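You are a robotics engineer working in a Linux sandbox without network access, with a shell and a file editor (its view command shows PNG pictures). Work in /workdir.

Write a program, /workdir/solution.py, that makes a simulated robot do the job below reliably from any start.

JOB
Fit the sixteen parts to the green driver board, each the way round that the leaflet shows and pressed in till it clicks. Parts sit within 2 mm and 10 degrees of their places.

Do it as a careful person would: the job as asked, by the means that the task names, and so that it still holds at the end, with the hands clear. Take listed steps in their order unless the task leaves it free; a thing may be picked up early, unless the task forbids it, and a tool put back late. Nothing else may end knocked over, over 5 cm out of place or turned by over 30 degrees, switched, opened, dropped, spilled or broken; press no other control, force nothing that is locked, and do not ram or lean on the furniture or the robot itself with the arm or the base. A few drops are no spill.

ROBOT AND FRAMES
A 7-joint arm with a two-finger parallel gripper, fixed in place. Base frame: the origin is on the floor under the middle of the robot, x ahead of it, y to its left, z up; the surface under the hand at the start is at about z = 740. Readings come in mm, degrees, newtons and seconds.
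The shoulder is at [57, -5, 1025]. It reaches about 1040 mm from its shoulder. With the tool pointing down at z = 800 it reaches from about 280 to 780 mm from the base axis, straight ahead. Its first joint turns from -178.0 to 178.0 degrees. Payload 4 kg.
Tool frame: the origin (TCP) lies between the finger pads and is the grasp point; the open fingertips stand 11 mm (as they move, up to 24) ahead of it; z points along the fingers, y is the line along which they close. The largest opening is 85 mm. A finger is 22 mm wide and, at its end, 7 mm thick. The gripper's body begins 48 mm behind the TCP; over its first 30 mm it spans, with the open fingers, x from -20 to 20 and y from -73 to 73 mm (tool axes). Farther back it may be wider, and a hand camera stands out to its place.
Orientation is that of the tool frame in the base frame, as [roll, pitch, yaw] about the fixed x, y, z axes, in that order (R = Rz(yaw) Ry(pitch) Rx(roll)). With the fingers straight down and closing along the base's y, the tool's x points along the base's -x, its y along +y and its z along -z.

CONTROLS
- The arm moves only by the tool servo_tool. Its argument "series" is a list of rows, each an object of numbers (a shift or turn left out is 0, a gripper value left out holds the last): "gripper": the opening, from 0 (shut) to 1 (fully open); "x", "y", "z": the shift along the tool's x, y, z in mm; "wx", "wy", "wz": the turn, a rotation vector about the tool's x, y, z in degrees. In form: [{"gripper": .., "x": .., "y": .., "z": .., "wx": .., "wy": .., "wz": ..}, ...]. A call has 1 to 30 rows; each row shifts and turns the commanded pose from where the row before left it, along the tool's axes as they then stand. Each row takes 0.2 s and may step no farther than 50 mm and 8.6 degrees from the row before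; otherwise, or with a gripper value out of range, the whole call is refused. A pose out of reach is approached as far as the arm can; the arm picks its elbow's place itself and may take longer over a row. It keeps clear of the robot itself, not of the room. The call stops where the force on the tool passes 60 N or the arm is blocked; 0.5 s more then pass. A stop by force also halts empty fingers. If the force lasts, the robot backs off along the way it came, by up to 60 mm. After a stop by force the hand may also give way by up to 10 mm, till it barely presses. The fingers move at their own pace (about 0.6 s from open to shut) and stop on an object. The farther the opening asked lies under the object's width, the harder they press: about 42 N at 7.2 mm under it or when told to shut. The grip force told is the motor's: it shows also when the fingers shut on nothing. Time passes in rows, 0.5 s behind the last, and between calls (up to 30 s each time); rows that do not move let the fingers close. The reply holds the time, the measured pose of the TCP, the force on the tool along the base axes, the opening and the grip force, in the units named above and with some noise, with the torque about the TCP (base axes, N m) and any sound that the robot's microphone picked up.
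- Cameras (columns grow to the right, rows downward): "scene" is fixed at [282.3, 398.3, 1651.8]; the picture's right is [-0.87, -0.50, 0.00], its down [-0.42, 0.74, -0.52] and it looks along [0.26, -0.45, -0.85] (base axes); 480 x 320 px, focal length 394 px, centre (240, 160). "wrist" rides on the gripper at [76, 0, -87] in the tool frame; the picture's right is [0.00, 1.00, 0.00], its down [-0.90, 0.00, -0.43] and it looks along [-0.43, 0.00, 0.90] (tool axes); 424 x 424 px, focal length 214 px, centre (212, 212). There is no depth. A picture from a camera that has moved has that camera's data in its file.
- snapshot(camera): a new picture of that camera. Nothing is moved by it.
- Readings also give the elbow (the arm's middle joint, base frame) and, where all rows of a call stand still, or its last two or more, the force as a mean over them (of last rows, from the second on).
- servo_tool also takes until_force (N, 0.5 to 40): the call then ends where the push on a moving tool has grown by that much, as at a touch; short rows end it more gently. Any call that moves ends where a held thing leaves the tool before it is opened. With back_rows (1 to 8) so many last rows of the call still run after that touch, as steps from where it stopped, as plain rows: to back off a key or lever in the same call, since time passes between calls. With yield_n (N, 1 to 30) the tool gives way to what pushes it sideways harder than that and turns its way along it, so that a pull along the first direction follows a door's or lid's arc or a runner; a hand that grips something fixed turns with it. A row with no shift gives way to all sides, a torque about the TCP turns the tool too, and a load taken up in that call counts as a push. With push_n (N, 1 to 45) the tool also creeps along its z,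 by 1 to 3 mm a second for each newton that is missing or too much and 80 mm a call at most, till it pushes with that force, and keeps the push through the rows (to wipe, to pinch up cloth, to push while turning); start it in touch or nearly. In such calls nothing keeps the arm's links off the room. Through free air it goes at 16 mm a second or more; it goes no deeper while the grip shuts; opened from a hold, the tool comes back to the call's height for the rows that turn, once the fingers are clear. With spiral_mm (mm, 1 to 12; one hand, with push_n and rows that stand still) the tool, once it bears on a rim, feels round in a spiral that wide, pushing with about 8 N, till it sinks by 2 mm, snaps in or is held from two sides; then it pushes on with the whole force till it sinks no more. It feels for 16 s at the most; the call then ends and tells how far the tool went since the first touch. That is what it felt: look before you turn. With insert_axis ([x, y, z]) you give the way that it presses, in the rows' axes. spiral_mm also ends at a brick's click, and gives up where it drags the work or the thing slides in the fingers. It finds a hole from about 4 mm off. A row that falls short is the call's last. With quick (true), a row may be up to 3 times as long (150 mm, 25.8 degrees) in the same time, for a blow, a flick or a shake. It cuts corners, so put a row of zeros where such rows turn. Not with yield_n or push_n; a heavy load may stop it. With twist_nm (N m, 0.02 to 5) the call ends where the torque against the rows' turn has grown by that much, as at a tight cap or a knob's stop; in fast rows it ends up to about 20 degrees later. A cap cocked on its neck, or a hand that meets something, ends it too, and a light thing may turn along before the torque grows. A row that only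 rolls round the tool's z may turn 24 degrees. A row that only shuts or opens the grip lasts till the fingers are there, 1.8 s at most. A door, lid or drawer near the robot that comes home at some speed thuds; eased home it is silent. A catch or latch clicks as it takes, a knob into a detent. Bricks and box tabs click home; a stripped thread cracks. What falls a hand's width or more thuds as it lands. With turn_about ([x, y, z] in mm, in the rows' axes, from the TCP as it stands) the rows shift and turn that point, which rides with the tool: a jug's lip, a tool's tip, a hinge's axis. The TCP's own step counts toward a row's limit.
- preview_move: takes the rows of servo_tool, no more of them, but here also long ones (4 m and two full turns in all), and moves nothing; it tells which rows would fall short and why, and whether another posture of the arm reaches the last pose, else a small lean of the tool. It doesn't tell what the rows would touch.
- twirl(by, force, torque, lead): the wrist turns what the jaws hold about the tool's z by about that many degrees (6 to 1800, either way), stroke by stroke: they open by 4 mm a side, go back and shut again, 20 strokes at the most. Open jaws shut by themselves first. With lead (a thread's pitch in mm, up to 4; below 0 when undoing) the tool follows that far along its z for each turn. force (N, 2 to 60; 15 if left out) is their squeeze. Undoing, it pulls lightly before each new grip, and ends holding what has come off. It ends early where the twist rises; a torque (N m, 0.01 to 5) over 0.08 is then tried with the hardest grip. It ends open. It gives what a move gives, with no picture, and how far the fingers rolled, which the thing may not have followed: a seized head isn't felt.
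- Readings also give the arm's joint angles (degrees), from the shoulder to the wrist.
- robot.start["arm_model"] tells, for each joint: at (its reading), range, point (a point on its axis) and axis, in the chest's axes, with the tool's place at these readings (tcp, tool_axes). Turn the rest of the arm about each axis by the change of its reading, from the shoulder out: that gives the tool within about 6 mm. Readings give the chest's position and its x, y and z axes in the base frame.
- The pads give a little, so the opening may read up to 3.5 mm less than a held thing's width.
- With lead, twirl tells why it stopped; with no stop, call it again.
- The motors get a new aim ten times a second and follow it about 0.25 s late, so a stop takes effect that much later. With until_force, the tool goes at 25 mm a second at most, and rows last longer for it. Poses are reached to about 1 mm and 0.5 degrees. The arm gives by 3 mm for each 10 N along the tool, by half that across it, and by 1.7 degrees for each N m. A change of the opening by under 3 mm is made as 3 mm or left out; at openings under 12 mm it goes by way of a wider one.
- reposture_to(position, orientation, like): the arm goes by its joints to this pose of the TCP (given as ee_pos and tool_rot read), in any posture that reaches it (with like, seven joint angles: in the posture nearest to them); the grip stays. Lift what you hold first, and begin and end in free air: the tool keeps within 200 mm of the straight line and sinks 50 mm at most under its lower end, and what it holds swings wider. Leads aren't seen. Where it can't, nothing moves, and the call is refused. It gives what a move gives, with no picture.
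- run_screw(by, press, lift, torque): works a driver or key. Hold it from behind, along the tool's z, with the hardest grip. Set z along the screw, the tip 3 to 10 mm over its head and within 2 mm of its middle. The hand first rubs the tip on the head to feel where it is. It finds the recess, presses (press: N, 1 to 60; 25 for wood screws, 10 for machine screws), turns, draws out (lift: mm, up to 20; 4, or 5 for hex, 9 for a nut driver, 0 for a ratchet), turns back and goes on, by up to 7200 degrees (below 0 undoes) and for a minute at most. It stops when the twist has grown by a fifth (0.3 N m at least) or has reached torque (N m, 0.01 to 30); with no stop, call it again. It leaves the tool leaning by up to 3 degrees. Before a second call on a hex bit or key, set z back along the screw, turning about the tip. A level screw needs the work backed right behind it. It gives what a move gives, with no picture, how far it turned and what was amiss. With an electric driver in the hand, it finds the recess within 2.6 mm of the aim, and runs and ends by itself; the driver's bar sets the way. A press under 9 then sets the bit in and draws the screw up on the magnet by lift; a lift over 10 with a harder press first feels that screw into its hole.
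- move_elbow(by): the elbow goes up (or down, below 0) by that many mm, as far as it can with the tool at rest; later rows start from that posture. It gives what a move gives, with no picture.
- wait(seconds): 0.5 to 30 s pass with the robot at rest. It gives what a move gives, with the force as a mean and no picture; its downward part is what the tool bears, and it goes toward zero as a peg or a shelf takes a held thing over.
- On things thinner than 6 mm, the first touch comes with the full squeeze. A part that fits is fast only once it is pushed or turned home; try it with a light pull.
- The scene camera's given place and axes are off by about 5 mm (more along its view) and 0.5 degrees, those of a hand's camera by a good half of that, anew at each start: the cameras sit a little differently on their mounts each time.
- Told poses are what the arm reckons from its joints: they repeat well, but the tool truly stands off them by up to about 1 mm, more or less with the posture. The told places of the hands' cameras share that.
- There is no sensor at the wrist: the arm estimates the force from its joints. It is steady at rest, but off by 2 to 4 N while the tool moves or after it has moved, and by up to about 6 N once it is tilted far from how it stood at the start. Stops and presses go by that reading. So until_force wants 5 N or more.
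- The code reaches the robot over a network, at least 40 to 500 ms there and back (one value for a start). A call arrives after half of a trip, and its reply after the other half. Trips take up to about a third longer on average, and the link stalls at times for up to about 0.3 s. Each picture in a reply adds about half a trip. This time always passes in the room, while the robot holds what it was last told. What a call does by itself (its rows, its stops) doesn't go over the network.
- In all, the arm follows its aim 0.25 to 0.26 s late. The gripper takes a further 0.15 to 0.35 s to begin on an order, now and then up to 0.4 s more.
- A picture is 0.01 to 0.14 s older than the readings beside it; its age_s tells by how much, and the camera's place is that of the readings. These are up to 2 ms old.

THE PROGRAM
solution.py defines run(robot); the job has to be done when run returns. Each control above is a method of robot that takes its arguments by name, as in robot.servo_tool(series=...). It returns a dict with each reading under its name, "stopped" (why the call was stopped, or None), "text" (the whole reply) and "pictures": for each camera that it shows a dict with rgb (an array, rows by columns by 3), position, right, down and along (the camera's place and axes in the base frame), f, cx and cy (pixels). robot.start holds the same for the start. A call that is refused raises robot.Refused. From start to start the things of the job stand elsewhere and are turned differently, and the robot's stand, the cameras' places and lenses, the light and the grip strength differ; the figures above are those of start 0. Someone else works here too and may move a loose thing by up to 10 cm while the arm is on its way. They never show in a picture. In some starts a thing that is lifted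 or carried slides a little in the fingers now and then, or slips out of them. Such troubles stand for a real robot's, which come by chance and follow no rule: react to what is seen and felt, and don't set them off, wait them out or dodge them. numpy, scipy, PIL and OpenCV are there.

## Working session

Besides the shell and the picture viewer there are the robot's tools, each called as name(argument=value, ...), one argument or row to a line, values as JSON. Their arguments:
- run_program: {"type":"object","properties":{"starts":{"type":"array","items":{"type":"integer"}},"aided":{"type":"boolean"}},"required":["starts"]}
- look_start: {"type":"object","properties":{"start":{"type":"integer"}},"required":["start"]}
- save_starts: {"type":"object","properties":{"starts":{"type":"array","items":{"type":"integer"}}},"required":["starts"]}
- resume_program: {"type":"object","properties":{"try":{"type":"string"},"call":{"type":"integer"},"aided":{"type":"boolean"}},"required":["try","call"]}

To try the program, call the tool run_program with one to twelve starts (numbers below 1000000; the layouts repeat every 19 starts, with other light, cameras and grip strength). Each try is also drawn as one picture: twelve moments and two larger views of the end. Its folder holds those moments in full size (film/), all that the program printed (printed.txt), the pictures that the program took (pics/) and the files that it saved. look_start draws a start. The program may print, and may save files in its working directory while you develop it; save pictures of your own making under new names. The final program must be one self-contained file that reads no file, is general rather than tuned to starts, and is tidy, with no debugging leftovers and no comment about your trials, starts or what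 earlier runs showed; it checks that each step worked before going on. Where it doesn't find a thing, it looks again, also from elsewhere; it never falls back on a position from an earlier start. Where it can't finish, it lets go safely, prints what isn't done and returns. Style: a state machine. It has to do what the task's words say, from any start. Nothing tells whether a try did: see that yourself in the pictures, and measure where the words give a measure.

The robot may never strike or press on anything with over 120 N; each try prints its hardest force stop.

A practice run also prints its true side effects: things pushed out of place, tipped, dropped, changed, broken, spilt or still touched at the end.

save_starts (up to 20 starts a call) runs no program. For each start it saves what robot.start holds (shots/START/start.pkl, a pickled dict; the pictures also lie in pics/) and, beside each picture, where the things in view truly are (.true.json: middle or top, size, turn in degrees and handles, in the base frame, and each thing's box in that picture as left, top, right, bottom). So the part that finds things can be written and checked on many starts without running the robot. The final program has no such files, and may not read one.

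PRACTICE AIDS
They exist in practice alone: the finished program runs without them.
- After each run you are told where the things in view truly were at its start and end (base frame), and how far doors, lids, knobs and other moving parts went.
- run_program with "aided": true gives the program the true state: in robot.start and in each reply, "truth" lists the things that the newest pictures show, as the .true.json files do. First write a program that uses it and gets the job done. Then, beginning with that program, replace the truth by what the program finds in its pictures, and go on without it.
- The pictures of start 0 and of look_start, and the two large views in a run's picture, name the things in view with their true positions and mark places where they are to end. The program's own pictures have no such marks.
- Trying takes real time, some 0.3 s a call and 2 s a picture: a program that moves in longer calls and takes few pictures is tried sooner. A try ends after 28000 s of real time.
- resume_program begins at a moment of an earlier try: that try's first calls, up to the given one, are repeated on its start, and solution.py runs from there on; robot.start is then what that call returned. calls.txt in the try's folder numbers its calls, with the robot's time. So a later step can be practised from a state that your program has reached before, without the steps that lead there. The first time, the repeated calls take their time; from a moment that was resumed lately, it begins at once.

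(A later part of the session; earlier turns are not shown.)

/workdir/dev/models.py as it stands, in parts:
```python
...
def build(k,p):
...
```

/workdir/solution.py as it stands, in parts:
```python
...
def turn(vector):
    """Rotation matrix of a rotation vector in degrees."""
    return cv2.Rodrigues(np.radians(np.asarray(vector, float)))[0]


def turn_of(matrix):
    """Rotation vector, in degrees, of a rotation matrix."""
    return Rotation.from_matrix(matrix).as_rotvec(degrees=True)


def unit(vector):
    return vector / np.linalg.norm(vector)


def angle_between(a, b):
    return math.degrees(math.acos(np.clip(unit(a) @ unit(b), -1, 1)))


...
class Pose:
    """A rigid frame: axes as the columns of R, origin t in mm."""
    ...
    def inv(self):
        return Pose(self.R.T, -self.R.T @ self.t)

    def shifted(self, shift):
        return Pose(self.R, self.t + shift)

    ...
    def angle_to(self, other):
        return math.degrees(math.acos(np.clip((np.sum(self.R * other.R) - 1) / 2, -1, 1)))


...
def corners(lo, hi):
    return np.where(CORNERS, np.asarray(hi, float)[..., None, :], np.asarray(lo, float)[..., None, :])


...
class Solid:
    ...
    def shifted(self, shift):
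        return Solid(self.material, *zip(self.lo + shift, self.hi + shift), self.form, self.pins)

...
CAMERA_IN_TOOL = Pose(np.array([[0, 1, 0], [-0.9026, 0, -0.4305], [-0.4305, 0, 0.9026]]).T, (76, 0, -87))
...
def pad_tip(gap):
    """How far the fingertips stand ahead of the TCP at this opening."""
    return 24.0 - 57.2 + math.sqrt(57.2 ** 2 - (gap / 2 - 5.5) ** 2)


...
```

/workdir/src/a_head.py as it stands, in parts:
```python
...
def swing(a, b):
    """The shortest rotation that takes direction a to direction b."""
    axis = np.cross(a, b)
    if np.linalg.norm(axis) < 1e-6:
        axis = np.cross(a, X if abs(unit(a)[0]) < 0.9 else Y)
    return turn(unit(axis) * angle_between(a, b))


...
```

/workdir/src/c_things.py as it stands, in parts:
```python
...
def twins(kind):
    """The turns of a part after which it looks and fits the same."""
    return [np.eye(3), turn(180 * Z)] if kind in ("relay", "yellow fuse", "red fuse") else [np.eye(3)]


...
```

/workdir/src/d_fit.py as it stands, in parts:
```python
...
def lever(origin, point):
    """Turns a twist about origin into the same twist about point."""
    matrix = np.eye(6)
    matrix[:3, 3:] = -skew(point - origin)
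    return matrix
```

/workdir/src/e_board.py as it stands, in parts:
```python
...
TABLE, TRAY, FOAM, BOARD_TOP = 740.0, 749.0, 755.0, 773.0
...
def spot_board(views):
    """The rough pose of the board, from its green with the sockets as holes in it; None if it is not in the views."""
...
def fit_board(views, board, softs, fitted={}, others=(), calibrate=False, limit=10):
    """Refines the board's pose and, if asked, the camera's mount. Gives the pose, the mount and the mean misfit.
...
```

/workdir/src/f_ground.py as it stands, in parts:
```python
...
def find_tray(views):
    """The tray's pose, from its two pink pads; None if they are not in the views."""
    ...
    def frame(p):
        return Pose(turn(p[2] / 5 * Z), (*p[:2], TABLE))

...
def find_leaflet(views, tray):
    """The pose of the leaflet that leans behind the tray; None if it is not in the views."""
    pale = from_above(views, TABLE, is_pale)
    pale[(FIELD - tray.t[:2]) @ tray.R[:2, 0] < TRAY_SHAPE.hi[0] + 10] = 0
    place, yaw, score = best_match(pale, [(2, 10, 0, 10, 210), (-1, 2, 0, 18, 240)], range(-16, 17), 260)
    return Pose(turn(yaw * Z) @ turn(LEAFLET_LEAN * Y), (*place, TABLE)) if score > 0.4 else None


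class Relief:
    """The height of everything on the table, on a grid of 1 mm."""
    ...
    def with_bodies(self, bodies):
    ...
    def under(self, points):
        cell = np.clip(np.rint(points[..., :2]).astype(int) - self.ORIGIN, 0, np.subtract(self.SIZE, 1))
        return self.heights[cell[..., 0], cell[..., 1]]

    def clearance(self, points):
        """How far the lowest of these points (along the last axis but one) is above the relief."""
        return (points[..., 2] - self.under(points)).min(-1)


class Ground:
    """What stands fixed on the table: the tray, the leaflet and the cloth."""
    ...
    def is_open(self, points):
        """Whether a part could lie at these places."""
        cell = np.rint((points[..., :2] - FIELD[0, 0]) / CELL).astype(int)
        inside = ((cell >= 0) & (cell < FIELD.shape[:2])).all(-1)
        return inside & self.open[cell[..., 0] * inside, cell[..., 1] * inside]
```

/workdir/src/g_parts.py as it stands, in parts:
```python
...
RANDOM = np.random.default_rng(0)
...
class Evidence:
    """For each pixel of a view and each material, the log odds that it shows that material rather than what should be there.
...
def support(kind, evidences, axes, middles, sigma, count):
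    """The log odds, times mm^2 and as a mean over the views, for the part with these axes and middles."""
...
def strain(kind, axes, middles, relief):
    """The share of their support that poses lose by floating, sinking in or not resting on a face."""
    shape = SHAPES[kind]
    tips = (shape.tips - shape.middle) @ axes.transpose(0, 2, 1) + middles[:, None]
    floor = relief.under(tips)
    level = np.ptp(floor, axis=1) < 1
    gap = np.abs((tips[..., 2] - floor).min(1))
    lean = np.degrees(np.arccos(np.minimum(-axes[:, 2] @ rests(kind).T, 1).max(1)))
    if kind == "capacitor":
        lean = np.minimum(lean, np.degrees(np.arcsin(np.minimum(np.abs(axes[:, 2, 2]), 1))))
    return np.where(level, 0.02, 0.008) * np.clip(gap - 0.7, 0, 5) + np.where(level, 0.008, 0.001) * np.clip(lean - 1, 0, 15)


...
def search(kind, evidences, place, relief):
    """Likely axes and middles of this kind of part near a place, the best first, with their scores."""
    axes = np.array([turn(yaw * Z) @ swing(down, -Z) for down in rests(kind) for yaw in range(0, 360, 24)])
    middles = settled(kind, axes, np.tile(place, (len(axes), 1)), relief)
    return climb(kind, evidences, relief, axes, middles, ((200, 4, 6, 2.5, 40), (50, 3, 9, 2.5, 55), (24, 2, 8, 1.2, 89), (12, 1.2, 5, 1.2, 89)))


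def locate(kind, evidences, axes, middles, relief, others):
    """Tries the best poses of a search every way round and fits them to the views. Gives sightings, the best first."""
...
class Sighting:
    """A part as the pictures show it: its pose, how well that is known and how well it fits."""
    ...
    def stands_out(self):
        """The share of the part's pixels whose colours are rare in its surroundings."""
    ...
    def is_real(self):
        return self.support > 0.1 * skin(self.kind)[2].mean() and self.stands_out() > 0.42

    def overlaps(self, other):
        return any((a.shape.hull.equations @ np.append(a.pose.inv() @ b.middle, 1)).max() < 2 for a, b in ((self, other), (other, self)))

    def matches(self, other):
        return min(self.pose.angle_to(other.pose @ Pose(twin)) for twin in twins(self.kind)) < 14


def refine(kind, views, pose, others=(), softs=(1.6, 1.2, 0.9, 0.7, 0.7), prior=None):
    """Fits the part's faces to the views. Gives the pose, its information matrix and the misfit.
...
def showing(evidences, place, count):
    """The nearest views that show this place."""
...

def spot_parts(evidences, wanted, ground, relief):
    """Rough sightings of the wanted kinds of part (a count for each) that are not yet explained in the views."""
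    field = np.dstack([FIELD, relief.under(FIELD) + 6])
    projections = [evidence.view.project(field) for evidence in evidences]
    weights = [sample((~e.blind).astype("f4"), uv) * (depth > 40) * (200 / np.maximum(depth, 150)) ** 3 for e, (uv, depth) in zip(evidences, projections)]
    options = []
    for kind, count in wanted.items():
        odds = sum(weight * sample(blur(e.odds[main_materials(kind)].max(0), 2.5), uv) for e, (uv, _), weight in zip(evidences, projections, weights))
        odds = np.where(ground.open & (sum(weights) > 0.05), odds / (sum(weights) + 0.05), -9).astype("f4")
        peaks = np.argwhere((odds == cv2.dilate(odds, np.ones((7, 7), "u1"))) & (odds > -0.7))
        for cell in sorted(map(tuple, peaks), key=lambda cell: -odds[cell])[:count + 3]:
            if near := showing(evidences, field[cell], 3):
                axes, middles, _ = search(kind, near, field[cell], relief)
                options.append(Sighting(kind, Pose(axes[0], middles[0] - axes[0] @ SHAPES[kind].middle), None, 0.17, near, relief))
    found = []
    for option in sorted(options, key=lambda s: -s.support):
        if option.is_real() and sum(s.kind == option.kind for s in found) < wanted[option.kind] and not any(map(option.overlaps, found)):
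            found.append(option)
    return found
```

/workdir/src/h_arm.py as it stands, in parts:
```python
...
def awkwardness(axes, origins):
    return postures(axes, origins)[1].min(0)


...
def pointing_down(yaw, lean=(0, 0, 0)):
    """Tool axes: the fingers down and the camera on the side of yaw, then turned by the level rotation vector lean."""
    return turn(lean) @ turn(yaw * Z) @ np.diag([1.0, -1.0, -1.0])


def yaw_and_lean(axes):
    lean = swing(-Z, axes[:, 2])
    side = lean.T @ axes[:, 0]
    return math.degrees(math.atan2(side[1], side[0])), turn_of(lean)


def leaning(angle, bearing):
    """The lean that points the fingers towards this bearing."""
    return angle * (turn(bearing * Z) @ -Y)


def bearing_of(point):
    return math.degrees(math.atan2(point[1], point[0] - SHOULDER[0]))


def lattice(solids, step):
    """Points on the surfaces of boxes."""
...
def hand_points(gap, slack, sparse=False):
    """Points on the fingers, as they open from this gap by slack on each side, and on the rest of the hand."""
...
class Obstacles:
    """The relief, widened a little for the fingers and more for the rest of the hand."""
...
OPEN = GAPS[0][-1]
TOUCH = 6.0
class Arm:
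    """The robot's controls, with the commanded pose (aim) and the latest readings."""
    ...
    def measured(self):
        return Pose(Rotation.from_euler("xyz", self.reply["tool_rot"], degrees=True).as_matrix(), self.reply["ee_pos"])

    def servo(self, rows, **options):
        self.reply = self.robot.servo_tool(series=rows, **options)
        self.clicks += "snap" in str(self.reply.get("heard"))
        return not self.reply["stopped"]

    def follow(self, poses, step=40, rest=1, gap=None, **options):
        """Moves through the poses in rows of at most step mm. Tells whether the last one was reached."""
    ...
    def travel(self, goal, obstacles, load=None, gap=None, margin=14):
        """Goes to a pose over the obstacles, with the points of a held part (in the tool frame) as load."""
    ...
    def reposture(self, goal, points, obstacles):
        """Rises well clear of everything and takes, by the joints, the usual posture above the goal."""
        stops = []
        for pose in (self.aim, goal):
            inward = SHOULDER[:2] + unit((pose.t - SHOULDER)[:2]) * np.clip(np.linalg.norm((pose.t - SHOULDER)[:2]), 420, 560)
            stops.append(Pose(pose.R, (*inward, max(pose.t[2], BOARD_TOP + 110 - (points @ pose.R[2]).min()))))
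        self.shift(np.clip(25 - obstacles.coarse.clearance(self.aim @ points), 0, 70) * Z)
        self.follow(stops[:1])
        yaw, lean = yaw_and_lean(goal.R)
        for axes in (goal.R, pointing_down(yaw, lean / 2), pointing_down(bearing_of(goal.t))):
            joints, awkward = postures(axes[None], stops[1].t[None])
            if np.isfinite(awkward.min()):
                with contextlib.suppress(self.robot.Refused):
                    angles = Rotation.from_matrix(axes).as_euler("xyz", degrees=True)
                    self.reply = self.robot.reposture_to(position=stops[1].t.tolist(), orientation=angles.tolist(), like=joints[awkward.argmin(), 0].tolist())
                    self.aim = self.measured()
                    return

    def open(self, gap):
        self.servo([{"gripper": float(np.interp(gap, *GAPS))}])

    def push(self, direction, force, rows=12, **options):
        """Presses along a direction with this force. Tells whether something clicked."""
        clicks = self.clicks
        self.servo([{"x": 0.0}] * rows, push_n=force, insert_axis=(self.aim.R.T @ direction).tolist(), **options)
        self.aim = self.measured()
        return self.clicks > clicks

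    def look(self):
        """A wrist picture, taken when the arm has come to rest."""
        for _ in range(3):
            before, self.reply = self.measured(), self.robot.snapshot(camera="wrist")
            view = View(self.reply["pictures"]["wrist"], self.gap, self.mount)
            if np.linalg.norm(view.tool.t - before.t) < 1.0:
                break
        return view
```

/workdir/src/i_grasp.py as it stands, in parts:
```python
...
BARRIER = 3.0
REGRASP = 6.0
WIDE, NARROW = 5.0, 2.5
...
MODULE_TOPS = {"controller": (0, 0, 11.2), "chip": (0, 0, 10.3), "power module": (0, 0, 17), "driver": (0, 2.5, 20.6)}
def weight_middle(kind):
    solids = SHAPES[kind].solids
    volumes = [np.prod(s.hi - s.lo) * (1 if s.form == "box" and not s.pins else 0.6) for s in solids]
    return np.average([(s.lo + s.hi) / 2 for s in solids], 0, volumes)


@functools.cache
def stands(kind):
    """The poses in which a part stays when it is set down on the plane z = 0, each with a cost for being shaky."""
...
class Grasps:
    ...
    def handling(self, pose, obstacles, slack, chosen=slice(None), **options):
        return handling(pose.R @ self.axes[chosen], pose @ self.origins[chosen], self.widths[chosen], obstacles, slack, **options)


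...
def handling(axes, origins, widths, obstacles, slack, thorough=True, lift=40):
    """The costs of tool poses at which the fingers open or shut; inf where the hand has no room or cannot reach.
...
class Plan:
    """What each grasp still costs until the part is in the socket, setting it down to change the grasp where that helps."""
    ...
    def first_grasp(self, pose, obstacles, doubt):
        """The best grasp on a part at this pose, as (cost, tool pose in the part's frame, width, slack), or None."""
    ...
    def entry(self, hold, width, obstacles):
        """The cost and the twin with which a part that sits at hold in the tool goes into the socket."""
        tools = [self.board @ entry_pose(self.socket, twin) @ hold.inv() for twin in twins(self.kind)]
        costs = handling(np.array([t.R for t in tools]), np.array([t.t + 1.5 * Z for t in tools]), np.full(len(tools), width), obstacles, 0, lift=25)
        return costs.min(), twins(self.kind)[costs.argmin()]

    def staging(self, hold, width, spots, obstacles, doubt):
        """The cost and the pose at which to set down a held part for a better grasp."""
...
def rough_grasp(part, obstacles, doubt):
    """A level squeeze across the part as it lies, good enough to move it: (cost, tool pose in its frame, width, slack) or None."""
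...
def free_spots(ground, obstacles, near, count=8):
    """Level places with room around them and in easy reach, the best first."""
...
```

```bash
cd /workdir && python3 - <<'E'
p='src/g_parts.py';s=open(p).read()
s=s.replace('''    """The share of their support that poses lose by floating, sinking in or not resting on a face."""
''','''    """The share of their support that poses lose by floating, sinking in or not resting on a face."""
    if relief is None:
        return np.zeros(len(axes))
''')
s=s.replace('''def spot_parts(evidences, wanted, ground, relief):
    """Rough sightings of the wanted kinds of part (a count for each) that are not yet explained in the views."""''','''def spot_parts(evidences, wanted, ground, relief, is_new):
    """Rough sightings of the wanted kinds of part (a count for each) that are not yet explained in the views."""''')
s=s.replace("[:count + 3]:","[:count + 5]:").replace("if option.is_real() and sum(s.kind == option.kind for s in found) < wanted[option.kind] and not any(map(option.overlaps, found)):",
"room = sum(s.kind == option.kind for s in found) < wanted[option.kind]\n        if room and is_new(option) and not any(map(option.overlaps, found)) and option.is_real():")
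s=s.replace('''@functools.cache
def main_materials''','''def information(frame, origin, shifts, angles):
    """The information matrix, for twists about origin, of these deviations along and about the axes of frame."""
    chain = np.kron(np.eye(2), frame.R.T) @ lever(origin, frame.t)
    return chain.T @ np.diag(1 / np.r_[shifts, np.radians(angles)] ** 2) @ chain


def lead(sightings):
    """By what share the best sighting beats the next one that lies another way round."""
    best = sightings[0]
    return 1 - max([s.rating for s in sightings if not s.matches(best, 25)] + [0]) / max(best.rating, 1)


def in_hand(kind, evidence, hold, others):
    """The sighting of a part between the pads that is expected at hold, and whether it sits elsewhere."""
    shape, tool = SHAPES[kind], evidence.view.tool
    pads, expected = Pose(t=(0, 0, pad_tip(evidence.view.gap) - 4)), tool @ hold

    def fitted(pose, shifts, angle):
        prior = information(tool @ pads, pose.t, (shifts, 0.3, shifts), (1.5, angle, 1.5))
        if kind == "capacitor":
            free = prior @ lever(pose @ shape.middle, pose.t) @ np.r_[0, 0, 0, pose.R[:, 2]]
            prior = prior - 0.97 * np.outer(free, free) / (free @ lever(pose @ shape.middle, pose.t) @ np.r_[0, 0, 0, pose.R[:, 2]])
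        return Sighting(kind, *refine(kind, [evidence.view], pose, others, (1.6, 1.2, 0.9, 0.7, 0.7, 0.7), (pose, prior)), [evidence], None)

    usual, options = fitted(expected, 0.7, 3), []
    flips = [turn(roll * Z) for roll in range(0, 360, 30)] if kind == "capacitor" else [np.eye(3), turn(180 * Z)][:3 - len(twins(kind))]
    for flip in flips:
        noise = RANDOM.normal(size=(1600 // len(flips), 3)) * RANDOM.uniform(0.2, 1, (1600 // len(flips), 1))
        spins = Rotation.from_rotvec(np.outer(noise[:, 1] * 25, Y), degrees=True).as_matrix()
        axes = tool.R @ spins @ hold.R @ flip
        middles = tool @ (spins @ (hold @ shape.middle - pads.t) + pads.t + noise * (3.5, 0, 3.5))
        scores = support(kind, [evidence], axes, middles, 1.2, 144)
        options.append((scores.max(), Pose(axes[scores.argmax()], middles[scores.argmax()] - axes[scores.argmax()] @ shape.middle)))
    other = max((fitted(pose, 2, 8) for _, pose in sorted(options, key=lambda o: -o[0])[:3]), key=lambda s: s.rating)
    far = other.pose.angle_to(expected) > 8 or np.linalg.norm(other.middle - expected @ shape.middle) > 2.5
    return (other, True) if far and other.rating > usual.rating + abs(usual.rating) * (0.06 if other.matches(usual, 60) else 0.15) else (usual, False)


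@functools.cache
def main_materials''')
s=s.replace('''    def matches(self, other):
        return min(self.pose.angle_to(other.pose @ Pose(twin)) for twin in twins(self.kind)) < 14''','''    def matches(self, other, angle=14):
        return min(self.pose.angle_to(other.pose @ Pose(twin)) for twin in twins(self.kind)) < angle''')
open(p,'w').write(s)
p='src/h_arm.py';s=open(p).read()
s=s.replace('''        self.reply = self.robot.servo_tool(series=rows, **options)
        self.clicks += "snap" in str(self.reply.get("heard"))
        return not self.reply["stopped"]
''','''        return self.note(self.robot.servo_tool(series=rows, **options))
''').replace('''    def servo(self, rows''','''    def note(self, reply):
        self.reply = reply
        self.clicks += "snap" in str(reply.get("heard"))
        return not reply["stopped"]

    def servo(self, rows''')
s=s.replace('''            before, self.reply = self.measured(), self.robot.snapshot(camera="wrist")
''','''            before = self.measured()
            self.note(self.robot.snapshot(camera="wrist"))
''').replace("self.reply = self.robot.reposture_to(position=stops[1].t.tolist(), orientation=angles.tolist(), like=joints[awkward.argmin(), 0].tolist())","self.note(self.robot.reposture_to(position=stops[1].t.tolist(), orientation=angles.tolist(), like=joints[awkward.argmin(), 0].tolist()))")
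s=s.replace('''    def open(self, gap):''','''    def reach(self, goal, view, step=4, **options):
        """Moves gently to a pose, allowing for how far the tool stood off its aim in the view, until it touches something."""
        return self.follow([goal @ view.tool.inv() @ view.aim], step, until_force=TOUCH, **options)

    def withdraw(self, shift):
        """Moves away from something that the tool has pressed on, and takes the pose that it gets to as its aim."""
        self.shift(shift * 0.4, 4, rest=0)
        self.shift(shift * 0.6, rest=2)
        self.aim = self.measured()

    def open(self, gap):''')
s=s.replace('''                break
        return view''','''                break
        view.aim = self.aim
        return view''')
open(p,'w').write(s)
p='src/i_grasp.py';s=open(p).read()
s+='''

def setting_down(tool, points, spots, width, obstacles):
    """A tool pose, turned only about the vertical, that sets a held part with these points down on one of the spots."""
    lowest = (np.vstack([points, hand_points(width, WIDE, True)[0]]) @ tool.R[2]).min()
    axes = np.array([turn(yaw * Z) @ tool.R for _ in spots for yaw in range(0, 360, 15)])
    origins = np.repeat(spots, 24, 0) - (axes @ points.mean(0)) * (1, 1, 0) - lowest * Z
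    costs = handling(axes, origins + Z, np.full(len(axes), width), obstacles, WIDE) + np.repeat(np.linspace(0, 1, len(spots)), 24)
    best = (costs - np.einsum("nij,ij->n", axes, tool.R) / 4).argmin()
    return Pose(axes[best], origins[best])


def poking(point, obstacles, near):
    """The pose, near these axes if it can be, at which the shut fingertips bear on a point from above; None if there is none."""
    leans = [0 * Z] + [leaning(angle, bearing_of(point) + side) for angle in (10, 20, 30, 42) for side in (0, 45, -45)]
    axes = np.array([pointing_down(yaw_and_lean(near)[0] + yaw, lean) for lean in leans for yaw in range(0, 360, 15)])
    lowest = np.c_[np.clip(axes[:, 2, :2] * -10, -1, 1) * (11, 7), np.full(len(axes), pad_tip(0))]
    origins = point - np.einsum("nij,nj->ni", axes, lowest)
    costs = handling(axes, origins, np.zeros(len(axes)), obstacles, 0, lift=25) + 12 * (1 + axes[:, 2, 2]) - np.einsum("nij,ij->n", axes, near) / 4
    return Pose(axes[costs.argmin()], origins[costs.argmin()]) if np.isfinite(costs.min()) else None


def dragging(part, ground, obstacles, doubt):
    """A level shift that takes the part to more open ground without running it into anything."""
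    points, options = part.pose @ lattice(part.shape.solids, 4), [(math.inf, None)]
    ring = np.array([turn(bearing * Z) @ X * radius for bearing in range(0, 360, 20) for radius in (14, 22, 30)])
    for bearing, length in itertools.product(range(0, 360, 20), (20, 35, 55)):
        shift = turn(bearing * Z) @ X * length
        place = part.middle + shift
        path = points + np.linspace(0.1, 1, 10)[:, None, None] * shift
        if obstacles.exact.clearance(path).min() > -2 and ground.is_open(place + ring * 1.5).all():
            crowding = np.clip(obstacles.exact.under(place + ring) - obstacles.exact.under(path[-1]).min(), 0, 6).mean()
            options.append((crowding + max(np.linalg.norm(place[:2]) - 650, 0) / 40 + length / 80 + doubt * RANDOM.random() / 3, shift))
    return min(options, key=lambda option: option[0])[1]


def viewpoint(place, obstacles, start, earlier, distance):
    """A tool pose from which the camera sees a place from a new side, at least this far off and not far from start."""
    leans = [0 * Z] + [leaning(angle, bearing_of(place)) for angle in (15, 30, 42)]
    turns = np.array([pointing_down(yaw, lean) for lean in leans for yaw in np.arange(0, 360, 30) + RANDOM.uniform(0, 30)] + [start.R])
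    lines = np.array([CAMERA_IN_TOOL.R @ unit(np.array([u, v, 1])) for u in (0, -0.45, 0.45) for v in (-0.15, -0.4, -0.62)])
    axes, rays = np.repeat(turns, len(lines), 0), (turns @ lines.T).transpose(0, 2, 1).reshape(-1, 3)
    axes, rays = axes[rays[:, 2] < -0.62], rays[rays[:, 2] < -0.62]
    points = np.vstack(hand_points(OPEN, 0, True))
    lowest = ((points - CAMERA_IN_TOOL.t) @ axes[:, 2].T).min(0)
    lengths = np.maximum((max(BOARD_TOP + 22, place[2] + 25) - lowest - place[2]) / -rays[:, 2], distance)
    axes, rays, lengths = np.tile(axes, (2, 1, 1)), np.tile(rays, (2, 1)), np.r_[lengths, lengths + 25]
    origins = place - rays * lengths[:, None] - axes @ CAMERA_IN_TOOL.t
    costs = lengths / 50 + 0.4 * awkwardness(axes, origins + 15 * Z) + np.linalg.norm(origins - start.t, axis=1) / 400
    costs += np.arccos(np.clip((np.einsum("nij,ij->n", axes, start.R) - 1) / 2, -1, 1)) / 3
    costs += 4 * (obstacles.exact.clearance(place - rays[:, None] * np.arange(20, 110, 3)[:, None]) < 6)
    for view in earlier:
        costs += 3 * np.exp(-(np.degrees(np.arccos(np.clip(rays @ unit(place - view.camera.t), -1, 1))) / 40) ** 2)
    for best in np.argsort(costs)[:np.isfinite(costs).sum()]:
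        pose = Pose(axes[best], origins[best])
        if obstacles.coarse.clearance(pose @ np.vstack(hand_points(OPEN, 0))) > 12:
            return pose
    return None
'''
open(p,'w').write(s)
E
cat > src/j_job.py <<'E'


# --------------------------------------------------------------------------- the job

SURVEY = [(550, 0, (-330, -60, 210, 480)), (650, 15, (360, 100, -160, -380)), (770, 25, (-260, -30, 200, 430))]
SURVEY_SHIFTS = [(0, 0, 1000), (-45, 70, 965), (-70, -60, 980), (-130, 20, 955)]
PROBES = [(0, 0), (0.7, 0), (-0.7, 0), (0, 0.7), (0, -0.7), (1.3, 0), (-1.3, 0)]
HOVER = 2.5
PICKS_PER_ROUND, ROUNDS = 12, 2


class Job:
    """A state machine: each state is a method that does one step, checks it and gives the next state."""

    def __init__(self, robot):
        self.arm = Arm(robot)
        self.board = self.ground = self.socket = self.part = self.hold = self.last_place = None
        self.loose, self.fitted, self.mirages = [], {}, []
        self.tries, self.surveys, self.round = collections.Counter(), 0, 1

    # ---- what is known

    def bodies(self, without=None):
        """The shapes and poses of the sockets and of all parts but one."""
        return ([(s.shape, self.board @ s.mouth) for s in SOCKETS] + [(SHAPES[s.kind], self.board @ pose) for s, pose in self.fitted.items()]
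                + [(p.shape, p.pose) for p in self.loose if p is not without])

    def obstacles(self, without=None):
        if self.ground is None:
            return Obstacles(Relief(np.full(Relief.SIZE, BOARD_TOP + 30, "f4")))
        return Obstacles(self.ground.relief.with_bodies([(BOARD_SHAPE, self.board)] + self.bodies(without)))

    def bedding(self):
        """The relief that loose parts rest on."""
        return self.ground.relief.with_bodies([(BOARD_SHAPE, self.board)] + self.bodies()[:len(SOCKETS) + len(self.fitted)])

    def evidences(self, views, without=None):
        bodies = self.bodies(without)
        return [Evidence(view, self.ground, self.board, bodies) for view in views]

    def missing(self):
        return collections.Counter(s.kind for s in SOCKETS if s not in self.fitted) - collections.Counter(p.kind for p in self.loose)

    def replace(self, old, new=None):
        self.loose = [p for p in self.loose if p is not old] + ([new] if new else [])
        if old is self.part:
            self.part = new

    def spot_missing(self, views):
        """Adds the parts that these views show and that are not known yet."""
        def is_new(part):
            return not any(map(part.overlaps, self.loose)) and not any(
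                kind == part.kind and np.linalg.norm(place - part.middle) < 12 for kind, place in self.mirages)

        while self.missing() and (found := spot_parts(self.evidences(views), self.missing(), self.ground, self.bedding(), is_new)):
            self.loose += found

    def study(self, part, views):
        """Sightings, the best first, of a loose part from the views that show its place."""
        evidences, bedding = showing(self.evidences(views, part), part.middle, 6), self.bedding()
        if not evidences:
            return []
        axes, middles, _ = search(part.kind, evidences, part.middle, bedding)
        axes, middles = np.vstack([axes, part.pose.R[None]]), np.vstack([middles, part.middle])
        return locate(part.kind, evidences, axes, middles, bedding, self.bodies(part))

    def track_board(self, views, others=(), rough=False):
        """Follows the board in new views. Tells whether it is there."""
        others = [(p.shape, p.pose) for p in self.loose] + list(others)
        for softs in ((1.5, 1, 0.7, 0.7), (None, None, 2.2, 1.5, 1, 0.7, 0.7))[rough:]:
            board, _, misfit = fit_board(views, self.board, softs, self.fitted, others)
            if misfit < BOARD_MISFIT:
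                self.board = board
                return True
        return False

    def track_held(self, view):
        """Follows the part in the fingers. Tells whether it is there."""
        if self.arm.gap < 2.5:
            return False
        part, moved = in_hand(self.socket.kind, self.evidences([view])[0], self.gripped, self.bodies())
        self.hold = view.tool.inv() @ part.pose
        if moved:
            self.gripped = self.hold
        return True

    def offset(self, pose):
        """A part's pose in the frame of the socket's mouth."""
        return (self.board @ Pose(self.twin, self.socket.mouth.t)).inv() @ pose

    # ---- looking

    def look_at(self, place, earlier=(), distance=110):
        """A view of a place from a new side, as a list; empty if the camera cannot get there."""
        obstacles = self.obstacles()
        pose = viewpoint(place, obstacles, self.arm.aim, earlier, distance)
        return [self.arm.look()] if pose and self.arm.travel(pose, obstacles, gap=OPEN) else []

    def look_around(self, places, distance):
        views = []
        for place in places:
            views += self.look_at(place, views, distance)
        return views

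    def look_over_board(self, count):
        return self.look_around([self.board @ (x, 0, 0) for x in np.linspace(-50, 50, count)], 160)

    def look_over_table(self):
        views, obstacles = [], self.obstacles()
        shift = np.array(SURVEY_SHIFTS[self.surveys % len(SURVEY_SHIFTS)])
        self.surveys += 1
        for x, lean, ys in SURVEY:
            for y in ys:
                axes = pointing_down(0, leaning(lean, 0))
                if self.arm.travel(Pose(axes, shift + (x, min(y, 480 - shift[1]), 0) - axes @ CAMERA_IN_TOOL.t), obstacles, gap=OPEN):
                    views.append(self.arm.look())
        return views

    # ---- states: finding things

    def survey(self):
        """Finds the tray, the leaflet, the board and the parts, and calibrates the camera's mount on the board."""
        views = self.look_over_table()
        board, tray = spot_board(views), find_tray(views)
        leaflet = tray and (find_leaflet(views, tray) or tray @ Pose(turn(LEAFLET_LEAN * Y), (TRAY_SHAPE.hi[0] + 20, 0, 0)))
        if board and tray:
            self.board, self.ground = board, Ground(views, tray, leaflet)
            if near := self.look_over_board(5):
                board = fit_board(near, board, (None,), self.fitted)[0]
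                self.board, self.arm.mount, misfit = fit_board(near + views, board, (None, None, 2.2, 1.5, 1, 0.7, 0.7), self.fitted, calibrate=True)
                if misfit < BOARD_MISFIT:
                    self.ground, self.loose = Ground(views, find_tray(views) or tray, leaflet), []
                    self.spot_missing(views + near)
                    return self.choose
        self.tries["survey"] += 1
        return self.survey if self.tries["survey"] < 5 else self.leave

    def choose(self):
        """Takes up the next empty socket in the leaflet's order, and a part for it."""
        waiting = [s for s in SOCKETS if s not in self.fitted and self.tries[s] < PICKS_PER_ROUND * self.round]
        if not waiting:
            return self.review
        if waiting[0] is not self.socket:
            self.socket, self.searches = waiting[0], 0
        parts = [p for p in self.loose if p.kind == self.socket.kind]
        if not parts:
            return self.seek
        on_board = {p: (np.abs((self.board.inv() @ p.middle)[:2]) < BOARD_SHAPE.hi[:2]).all() for p in parts}
        self.part = min(parts, key=lambda p: (not on_board[p], np.linalg.norm(p.middle - self.arm.aim.t) + 300 * self.doubt() * RANDOM.random()))
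        return self.inspect

    def doubt(self):
        """How much chance is let into the plans, so that what has failed is not done again the same way."""
        return min(1.5 * self.tries["failures", self.socket], 6)

    def failed(self, state):
        self.tries["failures", self.socket] += 1
        return state

    def seek(self):
        """Looks for a part that is not where it was: first around its last place, then all over the table."""
        self.searches += 1
        if self.last_place is not None:
            places = [self.last_place + turn(bearing * Z) @ X * 45 for bearing in (0, 120, 240)]
            views, self.last_place = self.look_around(places, 190), None
        elif self.searches < 8:
            views = self.look_over_table() + self.look_over_board(2)
            if not self.track_board(views, rough=True):
                return self.survey
            self.loose = [p for p in self.loose if (near := showing(self.evidences(views, p), p.middle, 3))
                          and Sighting(p.kind, p.pose, None, 0.17, near, None).support > 0]
        else:
            self.tries[self.socket] = PICKS_PER_ROUND * self.round
            return self.choose
        self.spot_missing(views)
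        return self.choose

    def inspect(self):
        """Looks at the part from several sides until it is sure how it lies, and at its neighbours with it."""
        views = []
        for count in range(1, 7):
            views += self.look_at(self.part.middle, views)
            if count == 1:
                continue
            sightings = self.study(self.part, views)
            if not sightings or not sightings[0].is_real():
                self.mirages.append((self.part.kind, self.part.middle))
                self.last_place = self.part.middle
                self.replace(self.part)
                self.spot_missing(views)
                self.tries[self.socket] += 0.5
                return self.choose
            self.replace(self.part, sightings[0])
            if count == 2:
                self.spot_missing(views)
                for other in [p for p in self.loose if p is not self.part and np.linalg.norm(p.middle - self.part.middle) < 65]:
                    if (seen := self.study(other, views)) and not seen[0].overlaps(self.part):
                        self.replace(other, seen[0] if seen[0].is_real() else None)
            elif lead(sightings) > 0.1 - 0.015 * (count - 3) and self.part.misfit < 0.45:
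                break
        self.mirages = [m for m in self.mirages if m[0] != self.part.kind]
        return self.pick

    # ---- states: handling a part

    def pick(self):
        """Chooses a grasp, checks the part's place from just above it, and takes it."""
        self.tries[self.socket] += 1
        arm, part, obstacles = self.arm, self.part, self.obstacles(self.part)
        sunk = np.clip(self.bedding().clearance(part.pose @ part.shape.tips), -2, 2)
        part.pose = part.pose.shifted(-sunk * Z)
        self.plan = Plan(self.socket, self.board, obstacles)
        choice, rough = self.plan.first_grasp(part.pose, obstacles, self.doubt()), False
        if choice is None or self.tries["failures", self.socket] % 4 == 3:
            choice, rough = rough_grasp(part, obstacles, self.doubt()), True
            if choice is None or self.tries["failures", self.socket] % 4 == 2:
                return self.drag
        _, grasp, self.width, slack = choice
        tool = part.pose @ grasp
        fingers = tool @ hand_points(self.width, slack)[0]
        gap, self.away = obstacles.fine.clearance(fingers), unit(Z - tool.R[2, 1] * tool.R[:, 1])
        height = max((part.pose @ part.shape.tips)[:, 2].max() - fingers[:, 2].min() + 6, 14)
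        if not arm.travel(tool.shifted(height * self.away), self.obstacles(), gap=self.width + 2 * slack):
            return self.failed(self.inspect)

        view, expected = arm.look(), part.pose.shifted(sunk / 2 * Z)
        prior = (expected, information(Pose(t=part.middle), expected.t, (0.8, 0.8, 0.5), (1.5, 1.5, 1.5)))
        seen = Sighting(part.kind, *refine(part.kind, [view], expected, self.bodies(part), prior=prior), self.evidences([view], part), None)
        if seen.support < 0.15 * part.support or np.linalg.norm(seen.middle - part.middle) > 4:
            return self.failed(self.inspect)

        tool = seen.pose @ grasp
        arm.reach(tool.shifted(height * self.away), view, rest=0)
        reached = arm.reach(tool.shifted(3 * self.away), view, rest=0)
        if reached and not arm.reach(tool.shifted(-(gap + 2 if gap < 1 else 0) * self.away), view, 0.7):
            arm.shift(max(gap, 0.3) * self.away)
        if reached:
            tool = arm.measured()
            arm.open(0)
        gripped = reached and arm.gap > 2.5
        if not gripped:
            arm.open(self.width + 2 * slack)
        arm.shift(8 * self.away, 4, rest=0)
        arm.shift(24 * Z, rest=2)
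        if not gripped:
            return self.failed(self.inspect)
        self.replace(part)
        self.last_place = part.middle
        hold = tool.inv() @ seen.pose
        hold = Pose(swing(hold.R @ grasp.R[:, 1], Y) @ hold.R, hold @ part.shape.middle) @ Pose(t=-part.shape.middle)
        self.hold = self.gripped = hold.shifted(-(hold @ grasp.t)[1] * Y)
        return self.put_aside if rough or not -3.2 < arm.gap - self.width < 2.2 else self.weigh

    def drag(self):
        """Slides a part that cannot be gripped to a better place, with the shut fingertips on its top."""
        arm, part, obstacles = self.arm, self.part, self.obstacles(self.part)
        points = part.pose @ lattice(part.shape.solids, 1.5)
        points = points[np.linalg.norm((points - part.pose @ weight_middle(part.kind))[:, :2], axis=1) < 4]
        tool = poking(points[points[:, 2].argmax()], obstacles, arm.aim.R)
        shift = dragging(part, self.ground, obstacles, self.doubt())
        if tool and shift is not None and arm.travel(tool.shifted(12 * Z), self.obstacles(), gap=0):
            arm.follow([tool.shifted(-6 * Z)], 1.5, until_force=TOUCH)
            arm.shift(shift, 3, push_n=5, insert_axis=(arm.aim.R.T @ -Z).tolist())
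            arm.withdraw(35 * Z)
            part.pose, part.middle = part.pose.shifted(shift / 2), part.middle + shift / 2
        return self.failed(self.inspect)

    def weigh(self):
        """Sees how the part sits in the fingers, and decides whether it can go in like that."""
        if not self.track_held(self.arm.look()):
            return self.lost
        obstacles = self.obstacles()
        cost, self.twin = self.plan.entry(self.hold, self.width, obstacles)
        if cost >= REGRASP:
            spots = free_spots(self.ground, obstacles, self.arm.aim.t)
            other, self.place = self.plan.staging(self.hold, self.width, spots, obstacles, self.doubt())
            if other < cost:
                return self.stage
        self.misses = 0
        return self.carry if np.isfinite(cost) else self.failed(self.put_aside)

    def load(self):
        return self.hold @ lattice(SHAPES[self.socket.kind].solids, 5)

    def stage(self):
        """Sets the part down on another side, or turned, for a better grasp."""
        arm = self.arm
        if not arm.travel((self.place @ self.hold.inv()).shifted(14 * Z), self.obstacles(), self.load()):
            return self.failed(self.put_aside)
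        view = arm.look()
        if not self.track_held(view):
            return self.lost
        return self.set_down(self.place @ self.hold.inv(), view)

    def put_aside(self):
        """Sets the part down as it hangs, on free ground."""
        arm, obstacles = self.arm, self.obstacles()
        if arm.gap > 2.5:
            tool = setting_down(arm.aim, self.load(), free_spots(self.ground, obstacles, arm.aim.t), self.width, obstacles)
            if arm.travel(tool.shifted(16 * Z), obstacles, self.load()):
                return self.set_down(tool, arm.look())
            self.tries["stuck"] += 1
            if arm.gap > 2.5:
                return self.put_aside if self.tries["stuck"] < 12 else self.leave
        return self.lost

    def set_down(self, tool, view):
        arm, kind = self.arm, self.socket.kind
        if arm.reach(tool.shifted(4 * Z), view, rest=0):
            arm.reach(tool.shifted(-4 * Z), view, 0.7)
        if arm.gap < 2.5:
            return self.lost
        pose = arm.measured() @ self.hold
        arm.open(max(self.width, arm.gap) + 2 * WIDE)
        arm.withdraw(35 * unit(Z - tool.R[2, 1] * tool.R[:, 1]))
        self.part = Sighting(kind, pose, None, 0.17, self.evidences([view]), None)
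        self.loose.append(self.part)
        self.hold = None
        return self.inspect

    def lost(self):
        """The part has left the fingers: it is looked for below them."""
        self.hold, self.last_place, self.searches = None, np.array([*(self.arm.aim @ (0, 0, 20))[:2], FOAM]), 0
        self.mirages = []
        self.arm.shift(max(BOARD_TOP + 85 - self.arm.aim.t[2], 0) * Z)
        return self.seek

    # ---- states: fitting a part

    def over_socket(self, height, probe=(0, 0)):
        """The tool pose that holds the part this high over its socket, moved by a probe towards and across the camera."""
        tool = self.board @ Pose(self.twin, self.socket.mouth.t + height * Z) @ self.hold.inv()
        across = tool.R[:, 1]
        return tool.shifted(probe[0] * np.cross(across, self.board.R[:, 2]) + probe[1] * across)

    def observe(self):
        """A view in which the held part and the board are followed, and the state to go to if one of them is gone."""
        view = self.arm.look()
        if not self.track_held(view):
            return view, self.lost
        if not self.track_board([view], [(SHAPES[self.socket.kind], view.tool @ self.hold)]):
            return view, self.failed(self.resurvey)
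        return view, None

    def resurvey(self):
        if self.hold:
            self.put_aside()
        return self.survey

    def carry(self):
        """Brings the part over its socket."""
        if not self.arm.travel(self.over_socket(30), self.obstacles(), self.load()):
            return self.failed(self.put_aside) if self.arm.gap > 2.5 else self.lost
        self.view, trouble = self.observe()
        return trouble or self.align

    def align(self):
        """Steers the pins to the socket's mouth by what the camera sees of both."""
        probe, shape = PROBES[self.misses % len(PROBES)], SHAPES[self.socket.kind]
        for _ in range(5):
            cost, twin = self.plan.entry(self.hold, self.width, self.obstacles())
            if not np.isfinite(cost) or not np.allclose(twin, self.twin):
                self.arm.shift(25 * Z)
                return self.failed(self.put_aside)
            self.arm.reach(self.over_socket(HOVER, probe), self.view, 5, rest=2)
            self.view, trouble = self.observe()
            if trouble:
                self.arm.shift(25 * Z)
                return trouble
            pins = corners(shape.lo * (0.8, 0.8, 0), shape.hi * (0.8, 0.8, 0))
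            error = (self.over_socket(HOVER, probe) @ self.hold) @ pins - (self.view.tool @ self.hold) @ pins
            if np.abs(error[:, :2]).max() < 0.3 and np.abs(error[:, 2]).max() < 1:
                break
        return self.insert

    def insert(self):
        """Lowers the pins into the socket, as far as they go without force."""
        arm, board = self.arm, self.board
        arm.reach(self.over_socket(-BARRIER - 0.4, PROBES[self.misses % len(PROBES)]), self.view, 0.8)
        view, trouble = self.observe()
        if trouble == self.lost:
            return trouble
        if not trouble and self.offset(view.tool @ self.hold).t[2] < -1.7:
            return self.release if self.socket.kind in MODULE_TOPS else self.seat
        self.misses += 1
        self.board = board
        if self.misses > len(PROBES):
            arm.withdraw(30 * Z)
            return self.failed(self.put_aside)
        arm.shift((BARRIER + HOVER) * Z, 2, rest=2)
        self.view, trouble = self.observe()
        return trouble or self.align

    def seat(self):
        """Pushes the gripped part home."""
        down = -self.board.R[:, 2]
        if any(self.arm.push(down, force) for force in (24, 31)):
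            self.tries["clicked", self.socket] = 1
        self.arm.push(down, 2, 8)
        return self.release

    def release(self):
        arm = self.arm
        arm.open(arm.gap + 3.5)
        arm.withdraw(self.board.R[:, 2] * (SHAPES[self.socket.kind].hi[2] + 12))
        self.hold, self.presses = None, 0
        return self.verify

    def verify(self):
        """Looks whether the part is home, still stands proud in its socket or has fallen over."""
        arm, socket, kind = self.arm, self.socket, self.socket.kind
        arm.open(45)
        views, clicked = [arm.look()], self.tries["clicked", socket]
        for _ in range(3):
            poses = [self.board @ Pose(self.twin, socket.mouth.t - depth * Z) for depth in (6, BARRIER)]
            self.track_board(views, [(SHAPES[kind], poses[not clicked])])
            evidences, options = self.evidences(views), []
            for depth in (6, BARRIER):
                pose = self.board @ Pose(self.twin, socket.mouth.t - depth * Z)
                prior = (pose, information(pose, pose.t, (0.5, 0.5, 3), (6, 6, 2)))
                options.append(Sighting(kind, *refine(kind, views, pose, self.bodies(), prior=prior), evidences, None))
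            part = max(options, key=lambda s: s.rating)
            offset = self.offset(part.pose)
            inside = part.support > 0 and part.misfit < 0.6 and np.linalg.norm(offset.t[:2]) < 1.6 and offset.t[2] < -1.2 and offset.angle_to(Pose()) < 11
            if inside and offset.t[2] < -4.3 and (clicked or self.presses >= 2):
                self.fitted[socket] = Pose(self.twin, socket.home.t)
                return self.choose
            if inside and self.presses < 3 and (not clicked or len(views) > 2):
                self.part = part
                return self.press
            views += self.look_at(part.middle, views)
        self.part, self.tries["clicked", socket] = part, 0
        self.loose.append(part)
        return self.failed(self.inspect)

    def press(self):
        """Presses the part home with the shut fingertips."""
        arm, kind, down = self.arm, self.socket.kind, -self.board.R[:, 2]
        top = self.board @ (self.socket.mouth.t + self.twin @ MODULE_TOPS.get(kind, (0, 0, SHAPES[kind].hi[2])) - 6 * Z)
        tool = poking(top, self.obstacles(), arm.aim.R)
        self.presses += 1
        self.loose.append(self.part)
        ready = tool and arm.travel(tool.shifted(-16 * down), self.obstacles(), gap=0, margin=6)
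        self.loose.pop()
        if ready:
            arm.follow([tool.shifted(-5 * down)], 3, until_force=TOUCH)
            if any(arm.push(down, force) for force in (22, 28 + 4 * self.presses)):
                self.tries["clicked", self.socket] = 1
            arm.withdraw(-40 * down)
        return self.verify

    # ---- states: ending

    def review(self):
        """Looks the board over, and goes back to sockets that are still empty."""
        self.round += 1
        return self.choose if len(self.fitted) < len(SOCKETS) and self.round <= ROUNDS else self.leave

    def leave(self):
        """Lets go, takes the hand clear and tells what is not done."""
        arm = self.arm
        if self.hold and arm.gap > 2.5:
            arm.shift(-90 * Z, 4, until_force=TOUCH)
            arm.open(arm.gap + 2 * WIDE)
        arm.shift(max(BOARD_TOP + 130 - arm.aim.t[2], 0) * Z)
        arm.open(OPEN)
        left = [s.kind for s in SOCKETS if s not in self.fitted]
        print("Not fitted: " + ", ".join(left) + "." if left else "All sixteen parts are fitted.")


def run(robot):
    state = Job(robot).survey
    while state:
        state = state()
E
sed -i 's/^TABLE, TRAY, FOAM, BOARD_TOP = .*/&\nBOARD_MISFIT = 0.5/' src/e_board.py
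cat > dev/trace.py <<'E'


# ======== development trace
import pickle, time, traceback, sys
LOG=open('x.txt','w');np.set_printoptions(precision=1,suppress=True,linewidth=200)
def say(*a): print(*a,file=LOG,flush=True)
class Spy:
    def __init__(s,r): s.r,s.start,s.Refused,s.n,s.pics=r,r.start,r.Refused,globals().get('CALL0',0),0
    def __getattr__(s,name):
        def f(**k):
            s.n+=1;o=getattr(s.r,name)(**k)
            if name=='snapshot': s.pics+=1
            st=(o['stopped'] or '').replace('; the commanded pose is now the measured one','').replace('the force on the tool changed by as much as was asked','TOUCH').split('; the comm')[0]
            if st or o.get('heard') or name=='reposture_to' or 'push_n' in k: say('    #%d'%s.n,name[:5],{a:b for a,b in k.items() if a in('push_n','spiral_mm')} or '',np.array(o['ee_pos']),'F',np.array(o['force']),'gap',o['finger_gap'],st,o.get('heard') or '')
            s.last=o;return o
        return f
EV=[]
def P(p): return (p.R,p.t)
def wrap(owner,name,after):
    f=owner[name] if isinstance(owner,dict) else getattr(owner,name)
    def g(*a,**k):
        r=f(*a,**k);after(r,*a,**k);return r
    owner.__setitem__(name,g) if isinstance(owner,dict) else setattr(owner,name,g)
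G=globals()
def tl(R): return '%+d'%(angle_between(R[:,2],-Z)*np.sign(R[2,0]+1e-6))
def _look(v,arm): v.n=arm.robot.n;EV.append(('view',v.n,arm.gap,P(arm.mount),arm.reply.get('truth')))
wrap(Arm,'look',_look)
def _study(r,job,part,views):
    if r: b=r[0];say('   study',part.kind,len(views),b.middle,'tilt%d'%angle_between(b.pose.R[:,2],Z),'sup%d mis%.2f lead%.2f so%.2f'%(b.support,b.misfit,lead(r),b.stands_out()));EV.append(('study',[v.n for v in views],b.kind,P(b.pose)))
wrap(Job,'study',_study)
def _inhand(r,kind,ev,hold,others):
    h=ev.view.tool.inv()@r[0].pose;m=SHAPES[kind].middle
    say('   #%d hand'%ev.view.n,h@m-hold@m,turn_of(h.R@hold.R.T),'sup%d mis%.2f'%(r[0].support,r[0].misfit),'gap',ev.view.gap,'MOVED' if r[1] else '');EV.append(('hand',ev.view.n,kind,P(r[0].pose),P(hold)))
wrap(G,'in_hand',_inhand)
def _fb(r,views,board,softs,*a,**k):
    if views: EV.append(('board',[v.n for v in views],P(r[0]),P(board),r[2]))
    d=r[0].t-board.t;w=turn_of(r[0].R@board.R.T)
    if len(views)>1 or r[2]>.33 or np.linalg.norm(d)>1.2 or np.linalg.norm(w)>1: say('   board',len(views),d,w,'mis%.2f'%r[2])
wrap(G,'fit_board',_fb)
def _obs(r,job):
    if not r[1]: o=job.offset(r[0].tool@job.hold);say('      offset',np.round(o.t,2).tolist(),turn_of(o.R),'F',np.array(job.arm.reply['force']));EV.append(('offset',r[0].n,job.socket.kind,P(o),job.misses,P(job.board@Pose(job.twin,job.socket.mouth.t)),P(r[0].tool)))
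wrap(Job,'observe',_obs)
wrap(Plan,'first_grasp',lambda r,pl,pose,*a:say('   grasp',r and ('%.1f w%.1f s%.1f tilt%s'%(r[0],r[2],r[3],tl((pose@r[1]).R)))))
wrap(G,'rough_grasp',lambda r,part,*a:say('   rough',r and ('%.1f w%.1f tilt%s'%(r[0],r[2],tl((part.pose@r[1]).R)))))
wrap(Plan,'staging',lambda r,pl,hold,*a:say('   staging %.1f'%r[0],r[1] and (r[1].t,'down',-r[1].R[2],tl((r[1]@hold.inv()).R))))
wrap(G,'spot_parts',lambda r,*a:r and say('   spotted',[(p.kind[:6],p.middle.round().astype(int).tolist()) for p in r]))
wrap(G,'route',lambda r,*a:r or say('   NO ROUTE',a[0].t,tl(a[0].R),np.array(a[1]),'->',a[2].t,tl(a[2].R)))
_S=Sighting.__init__
def _sight(s,*a):
    _S(s,*a);who=sys._getframe(1).f_code.co_name
    if who in('pick','verify'):
        j=sys._getframe(1).f_locals['self'];EV.append((who,[v.n for v in s.views],s.kind,P(s.pose)))
        say('   #%d seen'%s.views[-1].n,*((s.middle-j.part.middle,) if who=='pick' else (j.offset(s.pose).t,turn_of(j.offset(s.pose).R))),'sup%d mis%.2f'%(s.support,s.misfit))
Sighting.__init__=_sight
def light(p): return p and (p.kind,P(p.pose),p.support,p.misfit)
def run(robot):
    spy=Spy(robot);job=Job(spy);state=job.survey;t0=time.time();STATES={}
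    if 'RESTORE' in G: state=RESTORE(job)
    try:
        while state:
            if state.__name__=='choose':
                STATES[spy.n]=dict(board=P(job.board),mount=P(job.arm.mount),aim=P(job.arm.aim),loose=[light(p) for p in job.loose],fitted={SOCKETS.index(s):P(p) for s,p in job.fitted.items()},
                    tray=P(job.ground.tray),leaflet=P(job.ground.leaflet));STATES['ground']=(job.ground.open,job.ground.relief.heights.astype('i2'))
            say('#%d t%d %s'%(spy.n,job.arm.reply['t'],state.__name__.upper()),(job.socket.kind,SOCKETS.index(job.socket)) if state.__name__ in('inspect','seek') else '')
            state=state()
            if 'HOOK' in G: state=HOOK(job,state)
            if time.time()-t0>G.get('BUDGET',3000) and state and state.__name__=='choose': say('OUT OF TIME');state=job.leave
            pickle.dump((EV,STATES),open('ev.pkl','wb'))
    except Exception: say(traceback.format_exc());print(traceback.format_exc()[-600:])
    print('fitted',len(job.fitted),'calls',spy.n,'pics',spy.pics,'real %d cpu %d sim %d'%(time.time()-t0,time.process_time(),job.arm.reply['t']),'fails',{SOCKETS.index(k[1]):v for k,v in job.tries.items() if isinstance(k,tuple) and k[0]=='failures' and v})
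E
cat > dev/build.sh <<'E'
#!/bin/bash
# usage: build.sh [final | extra python lines]
cd /workdir
if [ "$1" = final ]; then cat src/*.py > solution.py; else cat src/*.py dev/trace.py > solution.py; printf '%s\n' "$@" >> solution.py; fi
python3 -c "import ast;ast.parse(open('solution.py').read())" && wc -l solution.py
E
chmod +x dev/build.sh; dev/build.sh "BUDGET=420"; python3 -m pyflakes solution.py 2>/dev/null | head
```

```text
2124 solution.py
```

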